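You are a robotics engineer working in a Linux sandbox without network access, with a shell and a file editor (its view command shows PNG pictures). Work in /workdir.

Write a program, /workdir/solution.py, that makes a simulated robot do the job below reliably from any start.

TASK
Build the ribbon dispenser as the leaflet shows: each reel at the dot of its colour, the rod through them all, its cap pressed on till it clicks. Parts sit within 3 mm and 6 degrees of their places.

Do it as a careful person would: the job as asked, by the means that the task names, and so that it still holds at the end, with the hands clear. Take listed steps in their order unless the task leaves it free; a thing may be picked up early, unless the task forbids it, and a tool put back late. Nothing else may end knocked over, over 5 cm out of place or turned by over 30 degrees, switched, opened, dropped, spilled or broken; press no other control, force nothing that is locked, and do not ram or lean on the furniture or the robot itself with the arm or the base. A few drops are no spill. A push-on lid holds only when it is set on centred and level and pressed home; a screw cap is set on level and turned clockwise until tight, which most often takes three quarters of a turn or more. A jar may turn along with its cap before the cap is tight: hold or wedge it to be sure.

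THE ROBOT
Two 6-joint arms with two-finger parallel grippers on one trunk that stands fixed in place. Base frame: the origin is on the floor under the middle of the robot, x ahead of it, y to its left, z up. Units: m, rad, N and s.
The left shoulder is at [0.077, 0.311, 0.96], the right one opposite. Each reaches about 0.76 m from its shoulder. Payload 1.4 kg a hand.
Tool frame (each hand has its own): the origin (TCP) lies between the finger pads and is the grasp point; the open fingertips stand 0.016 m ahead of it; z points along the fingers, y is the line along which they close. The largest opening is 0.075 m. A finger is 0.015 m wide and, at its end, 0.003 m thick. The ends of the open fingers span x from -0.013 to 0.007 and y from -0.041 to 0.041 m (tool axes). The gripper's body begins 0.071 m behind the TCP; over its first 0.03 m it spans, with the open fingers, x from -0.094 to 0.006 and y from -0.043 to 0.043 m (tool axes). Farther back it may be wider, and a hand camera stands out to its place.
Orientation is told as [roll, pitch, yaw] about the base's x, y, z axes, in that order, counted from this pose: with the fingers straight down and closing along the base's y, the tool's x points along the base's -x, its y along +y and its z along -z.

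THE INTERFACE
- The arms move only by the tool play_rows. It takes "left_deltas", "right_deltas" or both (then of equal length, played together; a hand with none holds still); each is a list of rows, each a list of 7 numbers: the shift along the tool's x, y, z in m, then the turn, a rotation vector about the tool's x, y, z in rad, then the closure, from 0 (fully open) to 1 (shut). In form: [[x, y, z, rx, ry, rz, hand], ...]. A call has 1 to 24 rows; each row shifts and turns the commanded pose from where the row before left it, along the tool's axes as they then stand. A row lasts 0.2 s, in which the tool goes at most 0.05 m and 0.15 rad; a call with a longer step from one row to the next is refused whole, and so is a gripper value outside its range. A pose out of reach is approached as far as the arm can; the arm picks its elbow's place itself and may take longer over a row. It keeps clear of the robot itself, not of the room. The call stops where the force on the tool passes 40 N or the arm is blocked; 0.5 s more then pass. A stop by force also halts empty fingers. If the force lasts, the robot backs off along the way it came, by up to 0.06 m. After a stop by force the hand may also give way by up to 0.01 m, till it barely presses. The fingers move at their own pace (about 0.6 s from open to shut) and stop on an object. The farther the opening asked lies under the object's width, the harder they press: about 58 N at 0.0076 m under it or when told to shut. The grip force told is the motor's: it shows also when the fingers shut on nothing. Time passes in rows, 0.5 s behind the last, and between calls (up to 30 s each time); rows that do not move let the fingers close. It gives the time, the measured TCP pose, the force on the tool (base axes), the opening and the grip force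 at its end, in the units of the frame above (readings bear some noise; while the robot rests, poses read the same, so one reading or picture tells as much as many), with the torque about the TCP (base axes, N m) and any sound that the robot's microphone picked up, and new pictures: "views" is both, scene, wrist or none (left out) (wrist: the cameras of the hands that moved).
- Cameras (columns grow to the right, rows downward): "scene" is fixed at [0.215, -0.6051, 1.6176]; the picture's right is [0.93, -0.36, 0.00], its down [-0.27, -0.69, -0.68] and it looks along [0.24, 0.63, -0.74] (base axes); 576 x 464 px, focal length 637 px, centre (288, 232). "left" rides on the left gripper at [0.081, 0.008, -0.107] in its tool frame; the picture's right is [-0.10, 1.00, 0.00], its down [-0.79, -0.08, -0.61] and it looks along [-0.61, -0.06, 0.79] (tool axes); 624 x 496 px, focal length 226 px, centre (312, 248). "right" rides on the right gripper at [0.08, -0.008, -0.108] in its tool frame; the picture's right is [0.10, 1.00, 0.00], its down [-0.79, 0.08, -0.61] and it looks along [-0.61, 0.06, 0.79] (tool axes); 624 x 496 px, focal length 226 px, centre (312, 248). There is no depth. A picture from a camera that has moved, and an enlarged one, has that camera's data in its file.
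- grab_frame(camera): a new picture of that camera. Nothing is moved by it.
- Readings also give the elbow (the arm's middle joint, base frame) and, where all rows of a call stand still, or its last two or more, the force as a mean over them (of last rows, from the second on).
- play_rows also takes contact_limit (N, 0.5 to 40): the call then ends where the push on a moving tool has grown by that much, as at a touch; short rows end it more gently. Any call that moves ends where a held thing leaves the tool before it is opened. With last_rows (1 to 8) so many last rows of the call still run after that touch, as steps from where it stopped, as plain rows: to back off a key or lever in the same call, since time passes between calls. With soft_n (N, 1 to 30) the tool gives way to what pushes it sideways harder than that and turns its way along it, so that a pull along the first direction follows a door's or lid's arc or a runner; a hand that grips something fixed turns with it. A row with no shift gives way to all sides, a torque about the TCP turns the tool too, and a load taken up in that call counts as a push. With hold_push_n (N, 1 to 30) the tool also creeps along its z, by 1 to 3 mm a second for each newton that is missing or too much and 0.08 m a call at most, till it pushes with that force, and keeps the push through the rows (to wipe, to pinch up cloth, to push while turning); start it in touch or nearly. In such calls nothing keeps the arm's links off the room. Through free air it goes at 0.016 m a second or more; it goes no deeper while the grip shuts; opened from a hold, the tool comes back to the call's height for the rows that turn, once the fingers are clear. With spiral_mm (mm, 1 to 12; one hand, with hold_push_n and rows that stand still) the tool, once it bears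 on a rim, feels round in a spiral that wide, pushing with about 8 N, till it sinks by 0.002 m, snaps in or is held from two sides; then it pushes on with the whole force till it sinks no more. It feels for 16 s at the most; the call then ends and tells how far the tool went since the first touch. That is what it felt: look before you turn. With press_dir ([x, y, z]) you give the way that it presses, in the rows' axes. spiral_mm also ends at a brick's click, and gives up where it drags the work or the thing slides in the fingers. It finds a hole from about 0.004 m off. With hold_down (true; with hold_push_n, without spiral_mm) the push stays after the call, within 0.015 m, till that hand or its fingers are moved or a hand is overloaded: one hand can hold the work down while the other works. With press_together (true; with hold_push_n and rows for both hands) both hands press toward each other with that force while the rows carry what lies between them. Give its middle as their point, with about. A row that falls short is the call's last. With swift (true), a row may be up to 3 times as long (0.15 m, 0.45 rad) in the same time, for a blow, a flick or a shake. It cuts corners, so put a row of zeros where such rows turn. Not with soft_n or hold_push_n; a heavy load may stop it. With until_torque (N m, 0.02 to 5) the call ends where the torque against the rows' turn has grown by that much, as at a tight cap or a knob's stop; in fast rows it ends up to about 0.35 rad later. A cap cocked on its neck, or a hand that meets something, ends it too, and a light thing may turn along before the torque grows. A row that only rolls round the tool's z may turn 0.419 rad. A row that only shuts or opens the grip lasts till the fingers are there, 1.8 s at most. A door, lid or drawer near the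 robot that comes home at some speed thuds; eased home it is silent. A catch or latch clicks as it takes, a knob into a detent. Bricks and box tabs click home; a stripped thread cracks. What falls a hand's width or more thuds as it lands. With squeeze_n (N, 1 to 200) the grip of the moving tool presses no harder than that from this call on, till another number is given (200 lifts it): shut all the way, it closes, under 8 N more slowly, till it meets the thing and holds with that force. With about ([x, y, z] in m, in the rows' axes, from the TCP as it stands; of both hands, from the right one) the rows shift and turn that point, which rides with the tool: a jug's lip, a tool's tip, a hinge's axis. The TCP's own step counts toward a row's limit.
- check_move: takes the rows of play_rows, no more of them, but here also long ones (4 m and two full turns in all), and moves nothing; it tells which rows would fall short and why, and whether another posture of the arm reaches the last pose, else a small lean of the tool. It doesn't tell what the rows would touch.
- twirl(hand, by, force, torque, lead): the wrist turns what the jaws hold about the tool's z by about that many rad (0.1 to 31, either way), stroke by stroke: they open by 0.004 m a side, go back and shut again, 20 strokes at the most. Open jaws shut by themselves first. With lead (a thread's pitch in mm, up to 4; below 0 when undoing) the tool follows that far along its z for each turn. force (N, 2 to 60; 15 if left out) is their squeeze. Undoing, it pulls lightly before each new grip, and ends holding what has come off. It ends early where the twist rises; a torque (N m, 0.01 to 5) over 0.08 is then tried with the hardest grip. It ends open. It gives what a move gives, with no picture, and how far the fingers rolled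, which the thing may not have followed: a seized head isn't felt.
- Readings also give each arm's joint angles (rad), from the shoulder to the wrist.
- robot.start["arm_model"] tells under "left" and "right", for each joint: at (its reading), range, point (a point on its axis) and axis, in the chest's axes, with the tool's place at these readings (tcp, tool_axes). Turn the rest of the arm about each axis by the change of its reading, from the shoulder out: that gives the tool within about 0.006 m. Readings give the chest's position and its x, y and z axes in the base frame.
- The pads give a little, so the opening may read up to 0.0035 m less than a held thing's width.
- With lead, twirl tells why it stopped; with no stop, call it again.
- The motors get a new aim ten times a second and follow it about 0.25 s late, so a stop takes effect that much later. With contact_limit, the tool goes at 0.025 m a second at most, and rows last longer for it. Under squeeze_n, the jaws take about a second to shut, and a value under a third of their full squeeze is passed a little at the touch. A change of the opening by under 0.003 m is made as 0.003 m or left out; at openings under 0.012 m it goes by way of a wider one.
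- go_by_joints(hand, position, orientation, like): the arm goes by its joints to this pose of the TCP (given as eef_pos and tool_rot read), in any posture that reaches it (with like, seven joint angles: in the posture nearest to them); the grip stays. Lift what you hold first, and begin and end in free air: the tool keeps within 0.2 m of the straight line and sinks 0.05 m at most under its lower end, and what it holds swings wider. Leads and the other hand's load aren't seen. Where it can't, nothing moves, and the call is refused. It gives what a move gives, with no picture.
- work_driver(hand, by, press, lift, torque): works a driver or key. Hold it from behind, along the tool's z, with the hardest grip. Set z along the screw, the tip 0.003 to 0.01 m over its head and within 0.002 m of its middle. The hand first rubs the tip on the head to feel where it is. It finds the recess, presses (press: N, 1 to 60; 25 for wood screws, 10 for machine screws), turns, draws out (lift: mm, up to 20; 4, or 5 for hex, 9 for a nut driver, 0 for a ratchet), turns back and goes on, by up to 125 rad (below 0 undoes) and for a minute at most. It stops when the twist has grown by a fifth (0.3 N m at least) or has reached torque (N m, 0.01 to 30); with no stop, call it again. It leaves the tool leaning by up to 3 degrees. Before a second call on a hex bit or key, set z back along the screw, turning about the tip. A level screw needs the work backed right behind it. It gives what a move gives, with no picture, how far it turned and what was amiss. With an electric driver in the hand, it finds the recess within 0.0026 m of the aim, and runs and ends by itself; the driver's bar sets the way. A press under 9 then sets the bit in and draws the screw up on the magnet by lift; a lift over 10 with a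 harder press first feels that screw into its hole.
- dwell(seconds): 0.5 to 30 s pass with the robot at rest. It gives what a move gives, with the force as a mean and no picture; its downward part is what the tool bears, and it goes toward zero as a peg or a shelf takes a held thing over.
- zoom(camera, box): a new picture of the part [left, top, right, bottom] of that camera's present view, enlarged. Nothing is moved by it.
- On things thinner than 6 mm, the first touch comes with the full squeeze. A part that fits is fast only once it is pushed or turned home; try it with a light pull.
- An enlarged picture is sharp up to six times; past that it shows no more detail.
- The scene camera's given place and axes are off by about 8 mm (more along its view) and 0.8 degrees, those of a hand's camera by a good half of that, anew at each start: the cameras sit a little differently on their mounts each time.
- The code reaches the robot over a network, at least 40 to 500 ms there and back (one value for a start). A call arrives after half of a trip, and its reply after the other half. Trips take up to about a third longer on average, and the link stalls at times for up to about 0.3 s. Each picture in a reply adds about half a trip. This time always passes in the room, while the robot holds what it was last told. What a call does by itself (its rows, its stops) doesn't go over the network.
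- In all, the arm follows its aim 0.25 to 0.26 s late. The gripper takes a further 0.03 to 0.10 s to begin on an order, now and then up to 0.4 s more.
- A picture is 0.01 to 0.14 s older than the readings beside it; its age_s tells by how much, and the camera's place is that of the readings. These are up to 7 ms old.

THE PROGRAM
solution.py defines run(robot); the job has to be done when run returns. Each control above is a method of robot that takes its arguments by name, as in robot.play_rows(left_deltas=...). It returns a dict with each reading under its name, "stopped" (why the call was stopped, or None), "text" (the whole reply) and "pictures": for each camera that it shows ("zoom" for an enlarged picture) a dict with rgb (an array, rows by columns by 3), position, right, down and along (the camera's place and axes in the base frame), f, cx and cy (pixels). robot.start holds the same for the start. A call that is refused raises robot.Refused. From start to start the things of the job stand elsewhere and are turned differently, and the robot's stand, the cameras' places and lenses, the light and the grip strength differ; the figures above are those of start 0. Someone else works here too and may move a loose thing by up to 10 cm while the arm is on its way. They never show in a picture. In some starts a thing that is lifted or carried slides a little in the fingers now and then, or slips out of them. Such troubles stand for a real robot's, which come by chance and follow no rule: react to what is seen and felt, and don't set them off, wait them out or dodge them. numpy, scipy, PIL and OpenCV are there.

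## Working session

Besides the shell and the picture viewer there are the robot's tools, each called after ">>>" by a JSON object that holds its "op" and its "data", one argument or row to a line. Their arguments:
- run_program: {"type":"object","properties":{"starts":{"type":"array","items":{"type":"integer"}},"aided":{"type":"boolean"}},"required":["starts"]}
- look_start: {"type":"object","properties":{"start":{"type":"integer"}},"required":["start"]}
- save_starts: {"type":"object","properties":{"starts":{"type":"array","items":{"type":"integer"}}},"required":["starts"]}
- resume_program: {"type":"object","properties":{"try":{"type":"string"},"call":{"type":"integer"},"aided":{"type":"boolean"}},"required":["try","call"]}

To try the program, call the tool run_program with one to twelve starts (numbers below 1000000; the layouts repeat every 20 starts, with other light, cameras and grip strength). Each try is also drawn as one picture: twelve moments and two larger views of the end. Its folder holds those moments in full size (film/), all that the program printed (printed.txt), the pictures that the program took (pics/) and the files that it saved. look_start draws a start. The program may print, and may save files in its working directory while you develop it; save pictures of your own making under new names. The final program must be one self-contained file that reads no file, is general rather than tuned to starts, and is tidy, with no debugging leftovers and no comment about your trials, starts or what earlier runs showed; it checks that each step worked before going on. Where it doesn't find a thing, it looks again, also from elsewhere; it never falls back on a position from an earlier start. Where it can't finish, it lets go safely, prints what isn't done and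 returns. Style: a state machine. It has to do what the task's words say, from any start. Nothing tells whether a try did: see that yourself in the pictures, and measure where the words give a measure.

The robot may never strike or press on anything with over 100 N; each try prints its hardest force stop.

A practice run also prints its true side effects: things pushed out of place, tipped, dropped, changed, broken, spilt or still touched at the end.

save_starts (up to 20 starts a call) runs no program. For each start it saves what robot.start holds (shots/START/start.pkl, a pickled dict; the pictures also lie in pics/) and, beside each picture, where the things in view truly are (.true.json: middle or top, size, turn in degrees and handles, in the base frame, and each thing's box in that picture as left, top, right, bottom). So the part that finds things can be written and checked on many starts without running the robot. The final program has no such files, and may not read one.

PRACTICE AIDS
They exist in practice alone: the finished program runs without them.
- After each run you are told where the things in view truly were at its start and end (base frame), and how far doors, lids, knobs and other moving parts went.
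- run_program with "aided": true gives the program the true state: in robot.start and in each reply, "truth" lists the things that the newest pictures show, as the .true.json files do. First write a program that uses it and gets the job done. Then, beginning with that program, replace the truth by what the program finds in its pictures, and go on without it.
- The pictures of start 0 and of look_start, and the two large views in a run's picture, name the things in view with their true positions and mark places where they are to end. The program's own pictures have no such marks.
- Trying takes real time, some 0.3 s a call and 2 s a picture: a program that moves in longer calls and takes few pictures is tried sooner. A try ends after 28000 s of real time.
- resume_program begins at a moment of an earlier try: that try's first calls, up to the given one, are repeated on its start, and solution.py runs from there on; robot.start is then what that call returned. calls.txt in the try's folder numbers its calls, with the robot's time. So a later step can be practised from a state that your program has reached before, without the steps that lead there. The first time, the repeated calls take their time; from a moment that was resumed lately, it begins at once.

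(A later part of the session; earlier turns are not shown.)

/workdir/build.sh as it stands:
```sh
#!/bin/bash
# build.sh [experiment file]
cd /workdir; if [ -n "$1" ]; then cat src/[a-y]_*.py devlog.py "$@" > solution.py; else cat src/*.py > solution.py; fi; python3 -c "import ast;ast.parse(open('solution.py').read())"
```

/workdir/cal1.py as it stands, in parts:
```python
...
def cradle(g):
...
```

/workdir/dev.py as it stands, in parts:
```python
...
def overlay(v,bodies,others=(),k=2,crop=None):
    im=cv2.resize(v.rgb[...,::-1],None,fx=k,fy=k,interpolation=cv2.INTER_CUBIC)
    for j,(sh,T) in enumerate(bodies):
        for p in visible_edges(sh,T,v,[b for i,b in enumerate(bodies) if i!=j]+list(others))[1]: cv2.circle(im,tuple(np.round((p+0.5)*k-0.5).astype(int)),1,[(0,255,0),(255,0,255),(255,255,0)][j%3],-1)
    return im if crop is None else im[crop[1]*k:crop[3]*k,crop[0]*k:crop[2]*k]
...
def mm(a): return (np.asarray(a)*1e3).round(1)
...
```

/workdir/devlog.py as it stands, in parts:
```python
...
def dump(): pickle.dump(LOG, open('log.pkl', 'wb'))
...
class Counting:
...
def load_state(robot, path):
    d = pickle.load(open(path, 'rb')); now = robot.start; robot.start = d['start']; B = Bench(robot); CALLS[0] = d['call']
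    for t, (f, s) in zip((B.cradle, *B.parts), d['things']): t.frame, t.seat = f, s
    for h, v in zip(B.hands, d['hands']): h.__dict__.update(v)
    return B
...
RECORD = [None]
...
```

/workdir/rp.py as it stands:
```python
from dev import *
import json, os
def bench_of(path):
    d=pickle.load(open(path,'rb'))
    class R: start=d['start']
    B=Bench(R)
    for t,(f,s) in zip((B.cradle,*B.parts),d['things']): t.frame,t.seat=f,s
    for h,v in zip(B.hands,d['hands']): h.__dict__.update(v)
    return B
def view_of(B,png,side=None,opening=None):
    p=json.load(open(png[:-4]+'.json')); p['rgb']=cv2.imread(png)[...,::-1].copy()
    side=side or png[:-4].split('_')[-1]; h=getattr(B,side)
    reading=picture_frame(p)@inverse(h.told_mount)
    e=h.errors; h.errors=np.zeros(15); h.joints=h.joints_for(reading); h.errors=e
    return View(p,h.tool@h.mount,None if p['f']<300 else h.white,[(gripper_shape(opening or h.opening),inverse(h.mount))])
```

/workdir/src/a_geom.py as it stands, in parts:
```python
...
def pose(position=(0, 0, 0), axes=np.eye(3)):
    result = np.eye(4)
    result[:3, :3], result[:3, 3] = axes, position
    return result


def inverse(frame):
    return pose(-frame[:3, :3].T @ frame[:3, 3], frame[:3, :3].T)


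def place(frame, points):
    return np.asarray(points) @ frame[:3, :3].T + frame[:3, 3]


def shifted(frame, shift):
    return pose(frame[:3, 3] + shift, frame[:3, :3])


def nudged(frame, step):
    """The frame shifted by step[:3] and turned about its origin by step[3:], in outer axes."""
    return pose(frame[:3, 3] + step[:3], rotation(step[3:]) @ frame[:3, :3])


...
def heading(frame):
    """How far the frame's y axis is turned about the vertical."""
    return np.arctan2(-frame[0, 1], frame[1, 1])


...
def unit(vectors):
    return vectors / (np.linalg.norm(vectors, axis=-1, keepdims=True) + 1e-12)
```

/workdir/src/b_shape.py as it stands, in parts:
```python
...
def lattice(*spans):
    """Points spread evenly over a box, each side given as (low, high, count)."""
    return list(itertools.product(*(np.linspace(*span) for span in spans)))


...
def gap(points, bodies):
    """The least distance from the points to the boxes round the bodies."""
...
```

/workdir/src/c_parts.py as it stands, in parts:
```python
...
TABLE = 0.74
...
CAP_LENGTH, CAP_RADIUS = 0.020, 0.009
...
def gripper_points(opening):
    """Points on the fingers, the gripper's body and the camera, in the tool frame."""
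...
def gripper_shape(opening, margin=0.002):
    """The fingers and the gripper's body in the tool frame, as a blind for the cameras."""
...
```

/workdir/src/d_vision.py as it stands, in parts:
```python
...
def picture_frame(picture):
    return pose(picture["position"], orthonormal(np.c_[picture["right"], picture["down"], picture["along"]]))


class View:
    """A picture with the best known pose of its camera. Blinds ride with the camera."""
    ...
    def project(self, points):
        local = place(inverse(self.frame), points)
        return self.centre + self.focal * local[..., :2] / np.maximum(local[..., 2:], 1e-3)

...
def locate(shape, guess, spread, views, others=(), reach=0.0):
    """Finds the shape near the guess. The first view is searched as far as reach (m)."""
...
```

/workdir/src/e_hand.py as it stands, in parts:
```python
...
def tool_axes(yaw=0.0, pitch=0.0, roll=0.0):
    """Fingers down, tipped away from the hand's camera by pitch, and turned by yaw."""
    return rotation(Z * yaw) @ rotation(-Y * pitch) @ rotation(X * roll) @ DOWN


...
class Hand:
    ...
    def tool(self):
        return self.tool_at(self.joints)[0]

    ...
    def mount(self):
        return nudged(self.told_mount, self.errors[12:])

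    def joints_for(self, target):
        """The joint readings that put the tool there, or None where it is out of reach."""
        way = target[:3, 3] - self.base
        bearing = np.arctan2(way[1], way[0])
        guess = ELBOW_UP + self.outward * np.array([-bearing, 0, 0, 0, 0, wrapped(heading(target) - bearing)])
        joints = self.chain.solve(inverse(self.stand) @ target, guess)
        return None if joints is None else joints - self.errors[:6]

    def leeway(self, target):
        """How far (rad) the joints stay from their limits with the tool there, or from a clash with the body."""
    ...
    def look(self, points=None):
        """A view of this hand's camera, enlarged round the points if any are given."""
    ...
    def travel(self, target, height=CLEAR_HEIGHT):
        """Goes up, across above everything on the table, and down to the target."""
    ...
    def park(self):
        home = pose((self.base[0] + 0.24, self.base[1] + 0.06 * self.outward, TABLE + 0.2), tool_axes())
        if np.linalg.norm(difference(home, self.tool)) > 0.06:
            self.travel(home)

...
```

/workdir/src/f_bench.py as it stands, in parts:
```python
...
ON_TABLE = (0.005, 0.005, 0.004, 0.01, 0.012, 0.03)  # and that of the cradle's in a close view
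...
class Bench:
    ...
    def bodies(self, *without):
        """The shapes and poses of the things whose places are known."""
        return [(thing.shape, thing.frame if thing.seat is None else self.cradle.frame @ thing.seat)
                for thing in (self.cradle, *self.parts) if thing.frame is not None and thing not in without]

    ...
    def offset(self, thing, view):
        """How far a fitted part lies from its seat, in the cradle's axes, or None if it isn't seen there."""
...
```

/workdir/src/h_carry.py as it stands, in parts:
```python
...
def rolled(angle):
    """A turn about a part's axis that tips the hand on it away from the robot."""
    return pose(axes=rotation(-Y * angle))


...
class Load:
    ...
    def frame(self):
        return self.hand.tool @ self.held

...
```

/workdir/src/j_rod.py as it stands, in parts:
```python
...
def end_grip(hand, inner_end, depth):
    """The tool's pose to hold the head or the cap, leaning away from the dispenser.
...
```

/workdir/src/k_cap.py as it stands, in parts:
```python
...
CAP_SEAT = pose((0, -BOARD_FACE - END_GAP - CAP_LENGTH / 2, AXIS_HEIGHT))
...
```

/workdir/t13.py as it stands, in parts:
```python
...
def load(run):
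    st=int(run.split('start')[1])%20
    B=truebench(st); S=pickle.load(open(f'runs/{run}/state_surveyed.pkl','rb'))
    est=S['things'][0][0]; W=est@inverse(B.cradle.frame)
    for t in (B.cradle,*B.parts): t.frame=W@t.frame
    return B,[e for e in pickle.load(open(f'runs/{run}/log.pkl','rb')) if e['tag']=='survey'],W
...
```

View /workdir/v/a.png

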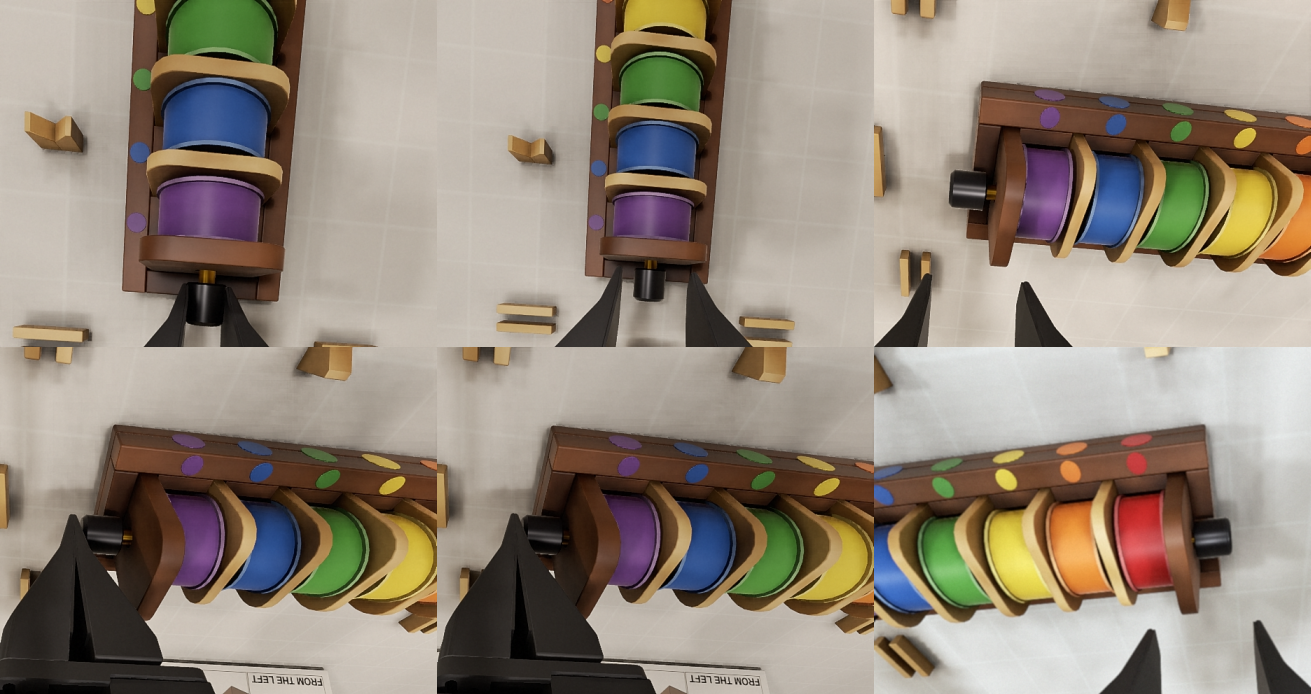

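```bash
cd /workdir && python3 - <<'EOF'
import json,glob
d=json.load(open(glob.glob('shots/0/pics/*scene*.true.json')[0] if glob.glob('shots/0/pics/*scene*.true.json') else glob.glob('shots/0/*scene*.true.json')[0]))
for t in (d if isinstance(d,list) else d.get('things',d)):
    if any(k in str(t) for k in ('cap','rod','cradle')): print(t)
EOF
cat > t29.py <<'EOF'
from rp import *
ims=[]
for st,png,th in ((25,'677_zoom.png','cap'),(25,'717_zoom.png','rod')):
    B=bench_of(f'runs/033_start{st}/state_finish.pkl'); side='right' if th=='cap' else 'left'; thing=getattr(B,th)
    p=json.load(open(f'runs/033_start{st}/pics/{png[:-4]}.json')); p['rgb']=cv2.imread(f'runs/033_start{st}/pics/{png}')[...,::-1].copy()
    h=getattr(B,side); reading=picture_frame(p)@inverse(h.told_mount); e=h.errors; h.errors=np.zeros(18); h.joints=h.joints_for(reading); h.errors=e
    v=View(p,h.tool@h.mount,h.white,[(gripper_shape(0.035),inverse(h.mount))])
    s=locate(B.cradle.shape,B.cradle.frame,ON_TABLE,[v],B.bodies(B.cradle),0.012); B.cradle.frame=s.frame
    o=B.offset(thing,v); seat=s.frame@thing.seat; fr=s.frame@nudged(thing.seat,o)
    bd=[b for b in B.boards if b.seat[1,3]*h.outward>0][0]; ob=B.offset(bd,v)
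    c=v.project(place(seat,[0,0.117*(th=='rod'),0])).astype(int)
    ims.append(overlay(v,[(thing.shape,fr),(B.cradle.shape,s.frame),(bd.shape,s.frame@nudged(bd.seat,ob))],B.bodies(thing,B.cradle,bd),k=4,crop=(max(0,c[0]-75),c[1]-60,max(0,c[0]-75)+150,c[1]+60)))
cv2.imwrite('v/a.png',np.hstack(ims))
EOF
sed -i 's/np.zeros(15)/np.zeros(18)/' rp.py; python3 t29.py
```

```text
{'name': 'dispenser cradle', 'centre': [0.587, 0.017, 0.755], 'size': [0.243, 0.084, 0.03], 'yaw': 78.0, 'tilt': 0, 'foot_top_z': [0.74, 0.77], 'box': [326, 202, 406, 322]}
{'name': 'reel rod', 'centre': [0.455, 0.055, 0.756], 'size': [0.02, 0.02, 0.254], 'yaw': -90.0, 'tilt': 90, 'foot_top_z': [0.746, 0.766], 'box': [258, 211, 315, 320]}
{'name': 'rod cap', 'centre': [0.64, -0.23, 0.749], 'size': [0.018, 0.018, 0.02], 'yaw': 90.0, 'tilt': 90, 'foot_top_z': [0.74, 0.758], 'box': [452, 357, 469, 374]}
   offset cap 0.81 156 [  1.4  -3.9   1.    0.2  -1.7 -10.1]
   offset end board 0.86 99 [ 0.4  0.2 -1.  -7.9 -2.3 -2.1]
   offset rod 0.7 70 [ 0.7 -0.3  0.   7.7 -0.1 -3.4]
   offset end board 0.93 100 [-0.1 -0.  -1.4 10.9 39.3  0.4]
```

View /workdir/v/a.png

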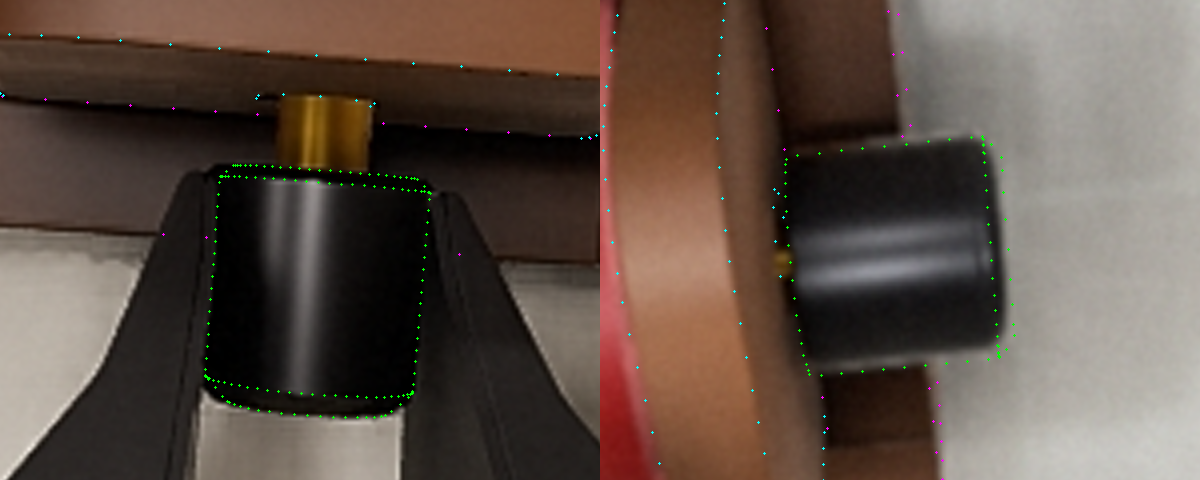

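```bash
cd /workdir && cat > t30.py <<'EOF'
from rp import *
B=bench_of('runs/033_start16/state_fit_cap.pkl'); h=B.right
print(mm(B.cap.frame[:3,3]),heading(B.cap.frame),mm(h.errors))
g=end_grip(h,CAP_LENGTH/2,.005)
for a in (0,.2,.4,.6,.8):
    for f in (B.cap.frame,shifted(B.cap.frame,.04*Z),B.cradle.frame@CAP_SEAT,B.cradle.frame@CAP_SEAT@pose(-.04*Y)):
        j=h.joints_for(f@rolled(a)@g); print(round(h.leeway(f@rolled(a)@g),2),j,end=' | ')
    print()
print(h.chain.limits.T)
EOF
python3 t30.py
```

```text
[ 552.6 -224.5  749. ] -3.1029887897549906 [ 28.2   7.7   0.5   6.1 -26.   41.6  18.6 -16.6   0.2  -6.7 -11.3   0.    4.    1.2   0.7   2.7 -12.   -7.2]
-1.0 None | -1.0 None | 0.27 [0.2  0.7  1.89 0.42 1.05 1.79] | 0.4 [0.09 0.69 1.9  0.48 1.04 1.66] | 
-1.0 None | -1.0 None | 0.27 [0.21 0.61 2.09 0.11 1.1  1.79] | 0.39 [0.1  0.6  2.1  0.17 1.07 1.67] | 
-1.0 None | -1.0 None | 0.27 [ 0.23  0.57  2.27 -0.22  1.15  1.79] | 0.39 [ 0.11  0.55  2.29 -0.17  1.1   1.67] | 
-1.0 None | -1.0 None | 0.28 [ 0.25  0.58  2.42 -0.57  1.21  1.78] | 0.39 [ 0.12  0.56  2.44 -0.53  1.12  1.67] | 
-1.0 None | -1.0 None | 0.31 [ 0.27  0.66  2.53 -0.94  1.26  1.75] | 0.41 [ 0.13  0.65  2.56 -0.92  1.15  1.65] | 
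[[-2.58 -1.54  0.03 -1.54  0.03 -2.06]
 [ 3.02  2.06  3.05  1.54  3.11  2.06]]
```

```bash
cd /workdir; cat > e24.py <<'EOF'
def run(robot):
    robot=Counting(robot); B=load_state(robot,'/workdir/runs/033_start17/state_fit_cap.pkl')
    hand,cap=B.right,B.cap; B.left.park(); RECORD[0]='cap'
    p=cap.frame[:3,3]
    for k,(yaw,pitch,d,sl) in enumerate(((-1.57,-0.3,0.2,1.1),(-1.57,0.3,0.2,0.4),(1.57,0.3,0.2,0.4),(1.57,0.0,0.2,0.9),(-1.57,0.0,0.2,0.9),(-1.57,0.6,0.2,0.4))):
        ahead = hand.mount[:3, 3] + d * unit(np.array([-sl, 0.0, 1.0])); axes=tool_axes(yaw,pitch)
        T=pose(p-axes@ahead,axes); print(hand.leeway(T),T[:3,3],place(T,gripper_points(0.075))[:,2].min(),gap(place(T,gripper_points(0.075)),B.bodies()))
        if hand.leeway(T)>0 and place(T,gripper_points(0.075))[:,2].min()>TABLE+0.015 and gap(place(T,gripper_points(0.075)),B.bodies())>0.015:
            hand.travel(T); v=hand.look(p+np.array(lattice(*[(-.015,.015,2)]*3))); cv2.imwrite(f'end{k}.png',v.rgb[120:376,180:444,::-1])
    dump()
EOF
./build.sh e24.py
```

```text
(no output)
```

>>> {"op": "resume_program", "data": {
  "try": "033_start17",
  "call": 527
}}

```text
start 17: the program ran to its end; ended at 862 s after 28 calls; force stops 0; side effects: none; picture: runs/038_start17/film.png
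truly, at the start (base frame, m): dispenser cradle middle [0.467, 0.018, 0.755], turned 62.0 degrees; end board middle [0.49, 0.19, 0.773], turned -90.0 degrees; end board middle [0.49, -0.19, 0.773], turned -90.0 degrees; divider middle [0.305, -0.19, 0.767], turned -90.0 degrees; divider middle [0.305, -0.245, 0.767], turned -90.0 degrees; divider middle [0.305, -0.3, 0.767], turned -90.0 degrees; divider middle [0.4, -0.22, 0.767], turned -90.0 degrees; divider middle [0.4, -0.275, 0.767], turned -90.0 degrees; red satin reel middle [0.4, 0.252, 0.765], turned -180.0 degrees; orange satin reel middle [0.305, 0.19, 0.765], turned -180.0 degrees; yellow satin reel middle [0.4, 0.314, 0.765], turned -180.0 degrees; green satin reel middle [0.305, 0.314, 0.765], turned -180.0 degrees; blue satin reel middle [0.4, 0.19, 0.765], turned -180.0 degrees; purple satin reel middle [0.305, 0.252, 0.765], turned -180.0 degrees; reel rod middle [0.305, 0.005, 0.756], turned -90.0 degrees; rod cap middle [0.49, -0.28, 0.749], turned 90.0 degrees
truly, at the end (base frame, m): dispenser cradle middle [0.395, -0.005, 0.755], turned -90.0 degrees; end board middle [0.394, 0.099, 0.787], turned -89.0 degrees; end board middle [0.395, -0.11, 0.787], turned -90.0 degrees; divider middle [0.395, -0.074, 0.781], turned -90.0 degrees; divider middle [0.395, -0.04, 0.781], turned -90.0 degrees; divider middle [0.395, -0.005, 0.781], turned -90.0 degrees; divider middle [0.395, 0.029, 0.781], turned -90.0 degrees; divider middle [0.395, 0.063, 0.781], turned -90.0 degrees; red satin reel middle [0.394, 0.079, 0.783], turned -180.0 degrees; orange satin reel middle [0.394, 0.046, 0.782], turned -37.0 degrees; yellow satin reel middle [0.395, 0.011, 0.782], turned -180.0 degrees; green satin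 reel middle [0.395, -0.023, 0.783], turned -180.0 degrees; blue satin reel middle [0.395, -0.055, 0.783], turned -180.0 degrees; purple satin reel middle [0.395, -0.091, 0.783], turned 0.0 degrees; reel rod middle [0.395, -0.003, 0.782], turned -180.0 degrees; rod cap middle [0.49, -0.28, 0.749], turned 90.0 degrees
0.5031165470259416 [ 0.5  -0.21  0.79] 0.7741909523226497 0.045691029558378046
0.3715527877584568 [ 0.5  -0.25  0.82] 0.803026923591313 0.049390749465021415
0.4874890570803818 [ 0.48 -0.29  0.82] 0.803026923591313 0.04938775994317596
0.5197736438062643 [ 0.48 -0.33  0.79] 0.7693053805481666 0.04240868602753845
0.40618821695740315 [ 0.5  -0.22  0.79] 0.7693053805481666 0.042405681609629084
0.17073619739517754 [ 0.5  -0.23  0.81] 0.7948858935282415 0.045117654451932936
```

```bash
cd /workdir; wc -l src/*.py; cat build.sh
```

```text
   82 src/a_geom.py
   99 src/b_shape.py
  130 src/c_parts.py
  317 src/d_vision.py
  314 src/e_hand.py
  210 src/f_bench.py
  103 src/g_cradle.py
  143 src/h_carry.py
  102 src/i_plates.py
   97 src/j_rod.py
  139 src/k_cap.py
   82 src/y_job.py
 1818 total
#!/bin/bash
# build.sh [experiment file]
cd /workdir; if [ -n "$1" ]; then cat src/[a-y]_*.py devlog.py "$@" > solution.py; else cat src/*.py > solution.py; fi; python3 -c "import ast;ast.parse(open('solution.py').read())"
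```

```bash
cd /workdir; cat src/a_geom.py src/b_shape.py src/c_parts.py
```

```text
"""Builds the ribbon dispenser: cradle, end boards, dividers, reels, rod and cap."""

import collections
import functools
import heapq
import itertools

import cv2
import numpy as np
from scipy.linalg import block_diag
from scipy.spatial import ConvexHull
from scipy.spatial.transform import Rotation

X, Y, Z = np.eye(3)

# Kinds of edge: plain; seen only on the outline; too fine and repetitive for a wide search.
SHARP, ROUND, FINE = range(3)


# ---------------------------------------------------------------- poses

def rotation(vector):
    return cv2.Rodrigues(np.asarray(vector, float))[0]


def rotation_vector(matrix):
    return Rotation.from_matrix(matrix).as_rotvec()


def orthonormal(matrix):
    left, _, right = np.linalg.svd(matrix)
    return left @ right


def pose(position=(0, 0, 0), axes=np.eye(3)):
    result = np.eye(4)
    result[:3, :3], result[:3, 3] = axes, position
    return result


def inverse(frame):
    return pose(-frame[:3, :3].T @ frame[:3, 3], frame[:3, :3].T)


def place(frame, points):
    return np.asarray(points) @ frame[:3, :3].T + frame[:3, 3]


def shifted(frame, shift):
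    return pose(frame[:3, 3] + shift, frame[:3, :3])


def nudged(frame, step):
    """The frame shifted by step[:3] and turned about its origin by step[3:], in outer axes."""
    return pose(frame[:3, 3] + step[:3], rotation(step[3:]) @ frame[:3, :3])


def difference(frame, start):
    """The step that nudges start to frame."""
    return np.r_[frame[:3, 3] - start[:3, 3], rotation_vector(frame[:3, :3] @ start[:3, :3].T)]


def between(start, end, share):
    return nudged(start, share * difference(end, start))


def upright(x, y, z, yaw=0.0):
    return pose((x, y, z), rotation(Z * yaw))


def heading(frame):
    """How far the frame's y axis is turned about the vertical."""
    return np.arctan2(-frame[0, 1], frame[1, 1])


def wrapped(angle):
    return (angle + np.pi) % (2 * np.pi) - np.pi


def unit(vectors):
    return vectors / (np.linalg.norm(vectors, axis=-1, keepdims=True) + 1e-12)


# ---------------------------------------------------------------- shapes

class Shape:
    """Convex solids, which hide what lies behind them, and points along the edges.

    The points inside show the shape's colour; marks are (colour, points) of other colours."""

    def __init__(self, colour, inside=()):
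        self.colour, self.inside, self.marks = colour, np.array(inside), []
        self.solids, self.corners = [], []
        self.points, self.tangents = np.zeros((0, 3)), np.zeros((0, 3))
        self.sides = np.zeros((0, 2, 3))
        self.kinds = np.zeros(0, int)

    def bounds(self):
        corners = np.vstack(self.corners)
        return corners.min(0), corners.max(0)

    def edge(self, start, end, sides, spacing=0.003, kind=SHARP):
        """An edge between two faces, given by their normals."""
        start, end = np.asarray(start, float), np.asarray(end, float)
        count = max(1, round(np.linalg.norm(end - start) / spacing))
        share = (np.arange(count)[:, None] + 0.5) / count
        self.points = np.r_[self.points, start + share * (end - start)]
        self.tangents = np.r_[self.tangents, [unit(end - start)] * count]
        self.sides = np.r_[self.sides, [sides] * count]
        self.kinds = np.r_[self.kinds, [kind] * count]

    def circle(self, centre, normal, radius, count=16):
        """The rim of a dot or a hole on a face."""
        first = unit(np.cross(normal, X if abs(normal[0]) < 0.9 else Y))
        second = np.cross(normal, first)
        for angle in np.arange(count) * 2 * np.pi / count:
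            spoke = first * np.cos(angle) + second * np.sin(angle)
            point, along = centre + radius * spoke, np.cross(normal, spoke) * 1e-4
            self.edge(point - along, point + along, (normal, normal))

    def hull(self, corners):
        corners = np.asarray(corners, float)
        self.solids.append(np.unique(ConvexHull(corners).equations.round(7), axis=0))
        self.corners.append(corners)

    def box(self, *spans):
        self.hull(list(itertools.product(*spans)))

    def prism(self, outline, low, high, spacing=0.003, kind=SHARP, solid=True, scales=(1, 1)):
        """A convex outline in (x, z), given anticlockwise, drawn out along y and scaled at each end."""
        ring = np.array([(x, 0, z) for x, z in outline])
        lower, upper = ring * scales[0] + low * Y, ring * scales[1] + high * Y
        normals = unit(np.cross(upper - lower, np.roll(ring, -1, 0) - ring))
        if solid:
            self.hull(np.r_[lower, upper])
        for k in range(len(ring)):
            self.edge(lower[k - 1], lower[k], (normals[k - 1], -Y), spacing, kind)
            self.edge(upper[k - 1], upper[k], (normals[k - 1], Y), spacing, kind)
            smooth = normals[k - 1] @ normals[k] > 0.8
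            self.edge(lower[k], upper[k], (normals[k - 1], normals[k]), spacing,
                      ROUND if smooth else kind)


def lattice(*spans):
    """Points spread evenly over a box, each side given as (low, high, count)."""
    return list(itertools.product(*(np.linspace(*span) for span in spans)))


def round_outline(radius, count=24):
    angles = np.arange(count) * 2 * np.pi / count
    return radius * np.c_[np.cos(angles), np.sin(angles)]


def hidden(points, eye, bodies):
    """Which points lie behind one of the bodies, each a (shape, pose), as seen from the eye."""
    result = np.zeros(len(points), bool)
    ends = points + unit(eye - points) * 0.0012
    for shape, frame in bodies:
        back = inverse(frame)
        start = place(back, eye)
        rays = place(back, ends) - start
        for planes in shape.solids:
            height = planes[:, :3] @ start + planes[:, 3] + 0.00005
            rate = rays @ planes[:, :3].T
            reach = -height / np.where(np.abs(rate) < 1e-12, 1e-12, rate)
            enter = np.where(rate <= -1e-12, reach, 0).max(1)
            leave = np.where(rate > -1e-12, reach, 1).min(1)
            result |= np.maximum(enter, 0) < np.minimum(leave, 1)
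    return result



def gap(points, bodies):
    """The least distance from the points to the boxes round the bodies."""
    result = 1.0
    for shape, frame in bodies:
        low, high = shape.bounds
        local = place(inverse(frame), points)
        result = min(result, np.linalg.norm(local - np.clip(local, low, high), axis=1).min())
    return result

# ---------------------------------------------------------------- the parts of the kit
# Every part has its y axis along the rod and its origin on the rod's line, except the cradle,
# whose origin is under its middle. In the cradle, y points to the red end and -x to the dots.

TABLE = 0.74
REEL_COLOURS = ("red", "orange", "yellow", "green", "blue", "purple")
CRADLE_HALF_LENGTH, CRADLE_HALF_WIDTH = 0.1215, 0.042
CRADLE_FOOT = 0.002  # the rounded lower edge, which the pictures don't show
WALL_TOP, FLOOR_TOP = 0.028, 0.012
PITCH = 0.0344
BOARD_SLOT = 0.1047
HOLE_HEIGHT = 0.0287
BOARD_HEIGHT, BOARD_THICKNESS = 0.066, 0.009
DIVIDER_HEIGHT, DIVIDER_THICKNESS = 0.054, 0.006
REEL_RADIUS, REEL_WIDTH = 0.0245, 0.024
ROD_HALF_LENGTH, ROD_RADIUS, ROD_REST_HEIGHT = 0.127, 0.004, 0.016
HEAD_LENGTH, HEAD_RADIUS = 0.020, 0.010
CAP_LENGTH, CAP_RADIUS = 0.020, 0.009


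def bay(index):
    return (2.5 - index) * PITCH


def cradle_shape():
    shape = Shape("brown", lattice((-0.027, 0.034, 4), (-0.113, 0.113, 12), (0.008, 0.027, 2)))
    length, width, top = CRADLE_HALF_LENGTH, CRADLE_HALF_WIDTH - 0.0001, WALL_TOP - 0.0004
    inner_length, inner_width = length - 0.0117, 0.0295
    shape.prism([(-width, 0.0003), (width, 0.0003), (width, top), (-width, top)],
                -length, length, 0.004, solid=False)
    shape.box((-width, width), (-length, length), (0, FLOOR_TOP))
    for side in (-1, 1):
        shape.box((side * inner_width, side * width), (-length, length), (0, top))
        shape.box((-width, width), (side * inner_length, side * length), (0, top))
        shape.edge((side * inner_width, -inner_length, top), (side * inner_width, inner_length, top),
                   (Z, -side * X), 0.006, FINE)
        shape.edge((-inner_width, side * inner_length, top), (inner_width, side * inner_length, top),
                   (Z, -side * Y), 0.004, FINE)
    block = [(0.0066, FLOOR_TOP), (0.031, FLOOR_TOP - 0.001), (0.031, top + 0.0003), (0.0224, top + 0.0003)]
    for y, colour in zip(map(bay, range(6)), REEL_COLOURS):
        shape.marks.append((colour, lattice((-0.0385, -0.0335, 3), (y - 0.002, y + 0.002, 2), (WALL_TOP, WALL_TOP, 1))))
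        shape.circle(np.array([-0.036, y, WALL_TOP + 0.0004]), Z, 0.005)
        shape.circle(np.array([-0.0425, y, 0.015]), -X, 0.008)
        for outline in (block, [(-x, z) for x, z in block[::-1]]):
            shape.prism(outline, y - 0.0138, y + 0.0138, 0.006, FINE)
    return shape


def plate_shape(colour, height, thickness, hole, corner=0.012):
    half, bottom, top = 0.029, -HOLE_HEIGHT, height - HOLE_HEIGHT
    shape = Shape(colour, lattice((-0.023, 0.023, 4), (0, 0, 1), (bottom + 0.014, top - 0.005, 5)))
    right = [(half - 0.0012, bottom), (half, bottom + 0.0012)]
    right += [(half - corner + corner * np.cos(a), top - corner + corner * np.sin(a))
              for a in np.linspace(0, np.pi / 2, 5)]
    shape.prism(right + [(-x, z) for x, z in right[::-1]], -thickness / 2, thickness / 2)
    for side in (-1, 1):
        shape.circle(side * Y * thickness / 2, side * Y, hole, 10)
    return shape


def reel_shape(colour):
    shape = Shape(colour, [(x, y, z) for x, z in round_outline(0.018, 10) for y in (-0.008, 0, 0.008)])
    half = REEL_WIDTH / 2
    for side in (-1, 1):
        shape.prism(round_outline(REEL_RADIUS, 32), *sorted((side * half, side * (half - 0.0012))))
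        shape.circle(side * Y * half, side * Y, 0.0089)
    shape.prism(round_outline(REEL_RADIUS - 0.002, 32), -half + 0.0012, half - 0.0012, kind=ROUND)
    return shape


def rod_shape():
    """The head is at +y."""
    shape = Shape("brass", lattice((0, 0, 1), (-0.12, 0.105, 30), (0, 0, 1)))
    shape.marks.append(("black", lattice((-0.004, 0.004, 2), (0.114, 0.122, 2), (0, 0, 1))))
    neck, cone = ROD_HALF_LENGTH - HEAD_LENGTH, -ROD_HALF_LENGTH + 0.0053
    shape.prism(round_outline(ROD_RADIUS, 16), cone, neck, 0.004, ROUND)
    shape.prism(round_outline(ROD_RADIUS, 16), -ROD_HALF_LENGTH, cone, 0.0015, ROUND, scales=(0.38, 1))
    shape.prism(round_outline(HEAD_RADIUS, 20), neck, ROD_HALF_LENGTH - 0.0016, 0.002, ROUND)
    shape.prism(round_outline(HEAD_RADIUS, 20), ROD_HALF_LENGTH - 0.0016, ROD_HALF_LENGTH, 0.002, ROUND,
                scales=(1, 0.84))
    return shape


def cap_shape():
    """The opening is at +y."""
    shape = Shape("black", lattice((-0.005, 0.005, 3), (-0.007, 0.007, 3), (-0.004, 0.004, 2)))
    outline, half = round_outline(CAP_RADIUS, 20), CAP_LENGTH / 2
    shape.prism(outline, 0.002 - half, half - 0.001, 0.001, ROUND)
    shape.prism(outline, -half, 0.002 - half, 0.001, ROUND, scales=(0.78, 1))
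    shape.prism(outline, half - 0.001, half, 0.001, ROUND, scales=(1, 0.89))
    return shape


@functools.cache
def gripper_points(opening):
    """Points on the fingers, the gripper's body and the camera, in the tool frame."""
    depths = np.linspace(0.016, -0.066, 18)
    far, thick = (np.interp(-depths, (-0.016, -0.004, 0.011, 0.04, 0.066), values) for values in (
        (-0.005, -0.016, -0.026, -0.047, -0.085), (0.003, 0.005, 0.007, 0.019, 0.030)))
    fingers = [(x, side * (opening / 2 + y), z) for z, back, width in zip(depths, far, thick)
               for x in np.linspace(back, 0.006, 4) for y in (0, width) for side in (-1, 1)]
    return np.array(fingers + lattice((-0.094, 0.008, 6), (-0.05, 0.05, 6), (-0.071, -0.11, 2))
                    + lattice((-0.08, -0.008, 3), (-0.036, 0.036, 3), (-0.14, -0.22, 3))
                    + lattice((0.06, 0.115, 4), (-0.032, 0.032, 4), (-0.088, -0.145, 3)))


def gripper_shape(opening, margin=0.002):
    """The fingers and the gripper's body in the tool frame, as a blind for the cameras."""
    shape = Shape("black")
    for side in (-1, 1):
        sections = [(0.016 + margin, -0.008, 0.003), (-0.008, -0.022, 0.007),
                    (-0.035, -0.048, 0.019), (-0.066, -0.094, 0.030)]
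        for pair in zip(sections, sections[1:]):
            shape.hull([(x, side * (opening / 2 + y), z) for z, far, thick in pair
                        for x in (far - margin, 0.007 + margin) for y in (-margin / 2, thick + margin)])
    shape.box((-0.094, 0.010), (-0.055, 0.055), (-0.062, -0.14))
    return shape


def finger_outline(opening):
    """The edges of the fingers as their own camera sees them."""
    shape = Shape("black")
    for side in (-1, 1):
        line = [(-0.0382, 0, -0.03), (-0.0158, 0, 0.004), (-0.0048, 0, 0.016), (0.0057, 0, 0.016),
                (0.0057, 0.0027, 0.016), (0.006, 0.0072, -0.0111), (0.006, 0.0193, -0.04)]
        line = [(x, side * (opening / 2 + y), z) for x, y, z in line]
        for start, end in zip(line, line[1:]):
            shape.edge(start, end, (X, X), 0.0015)
    return shape
```

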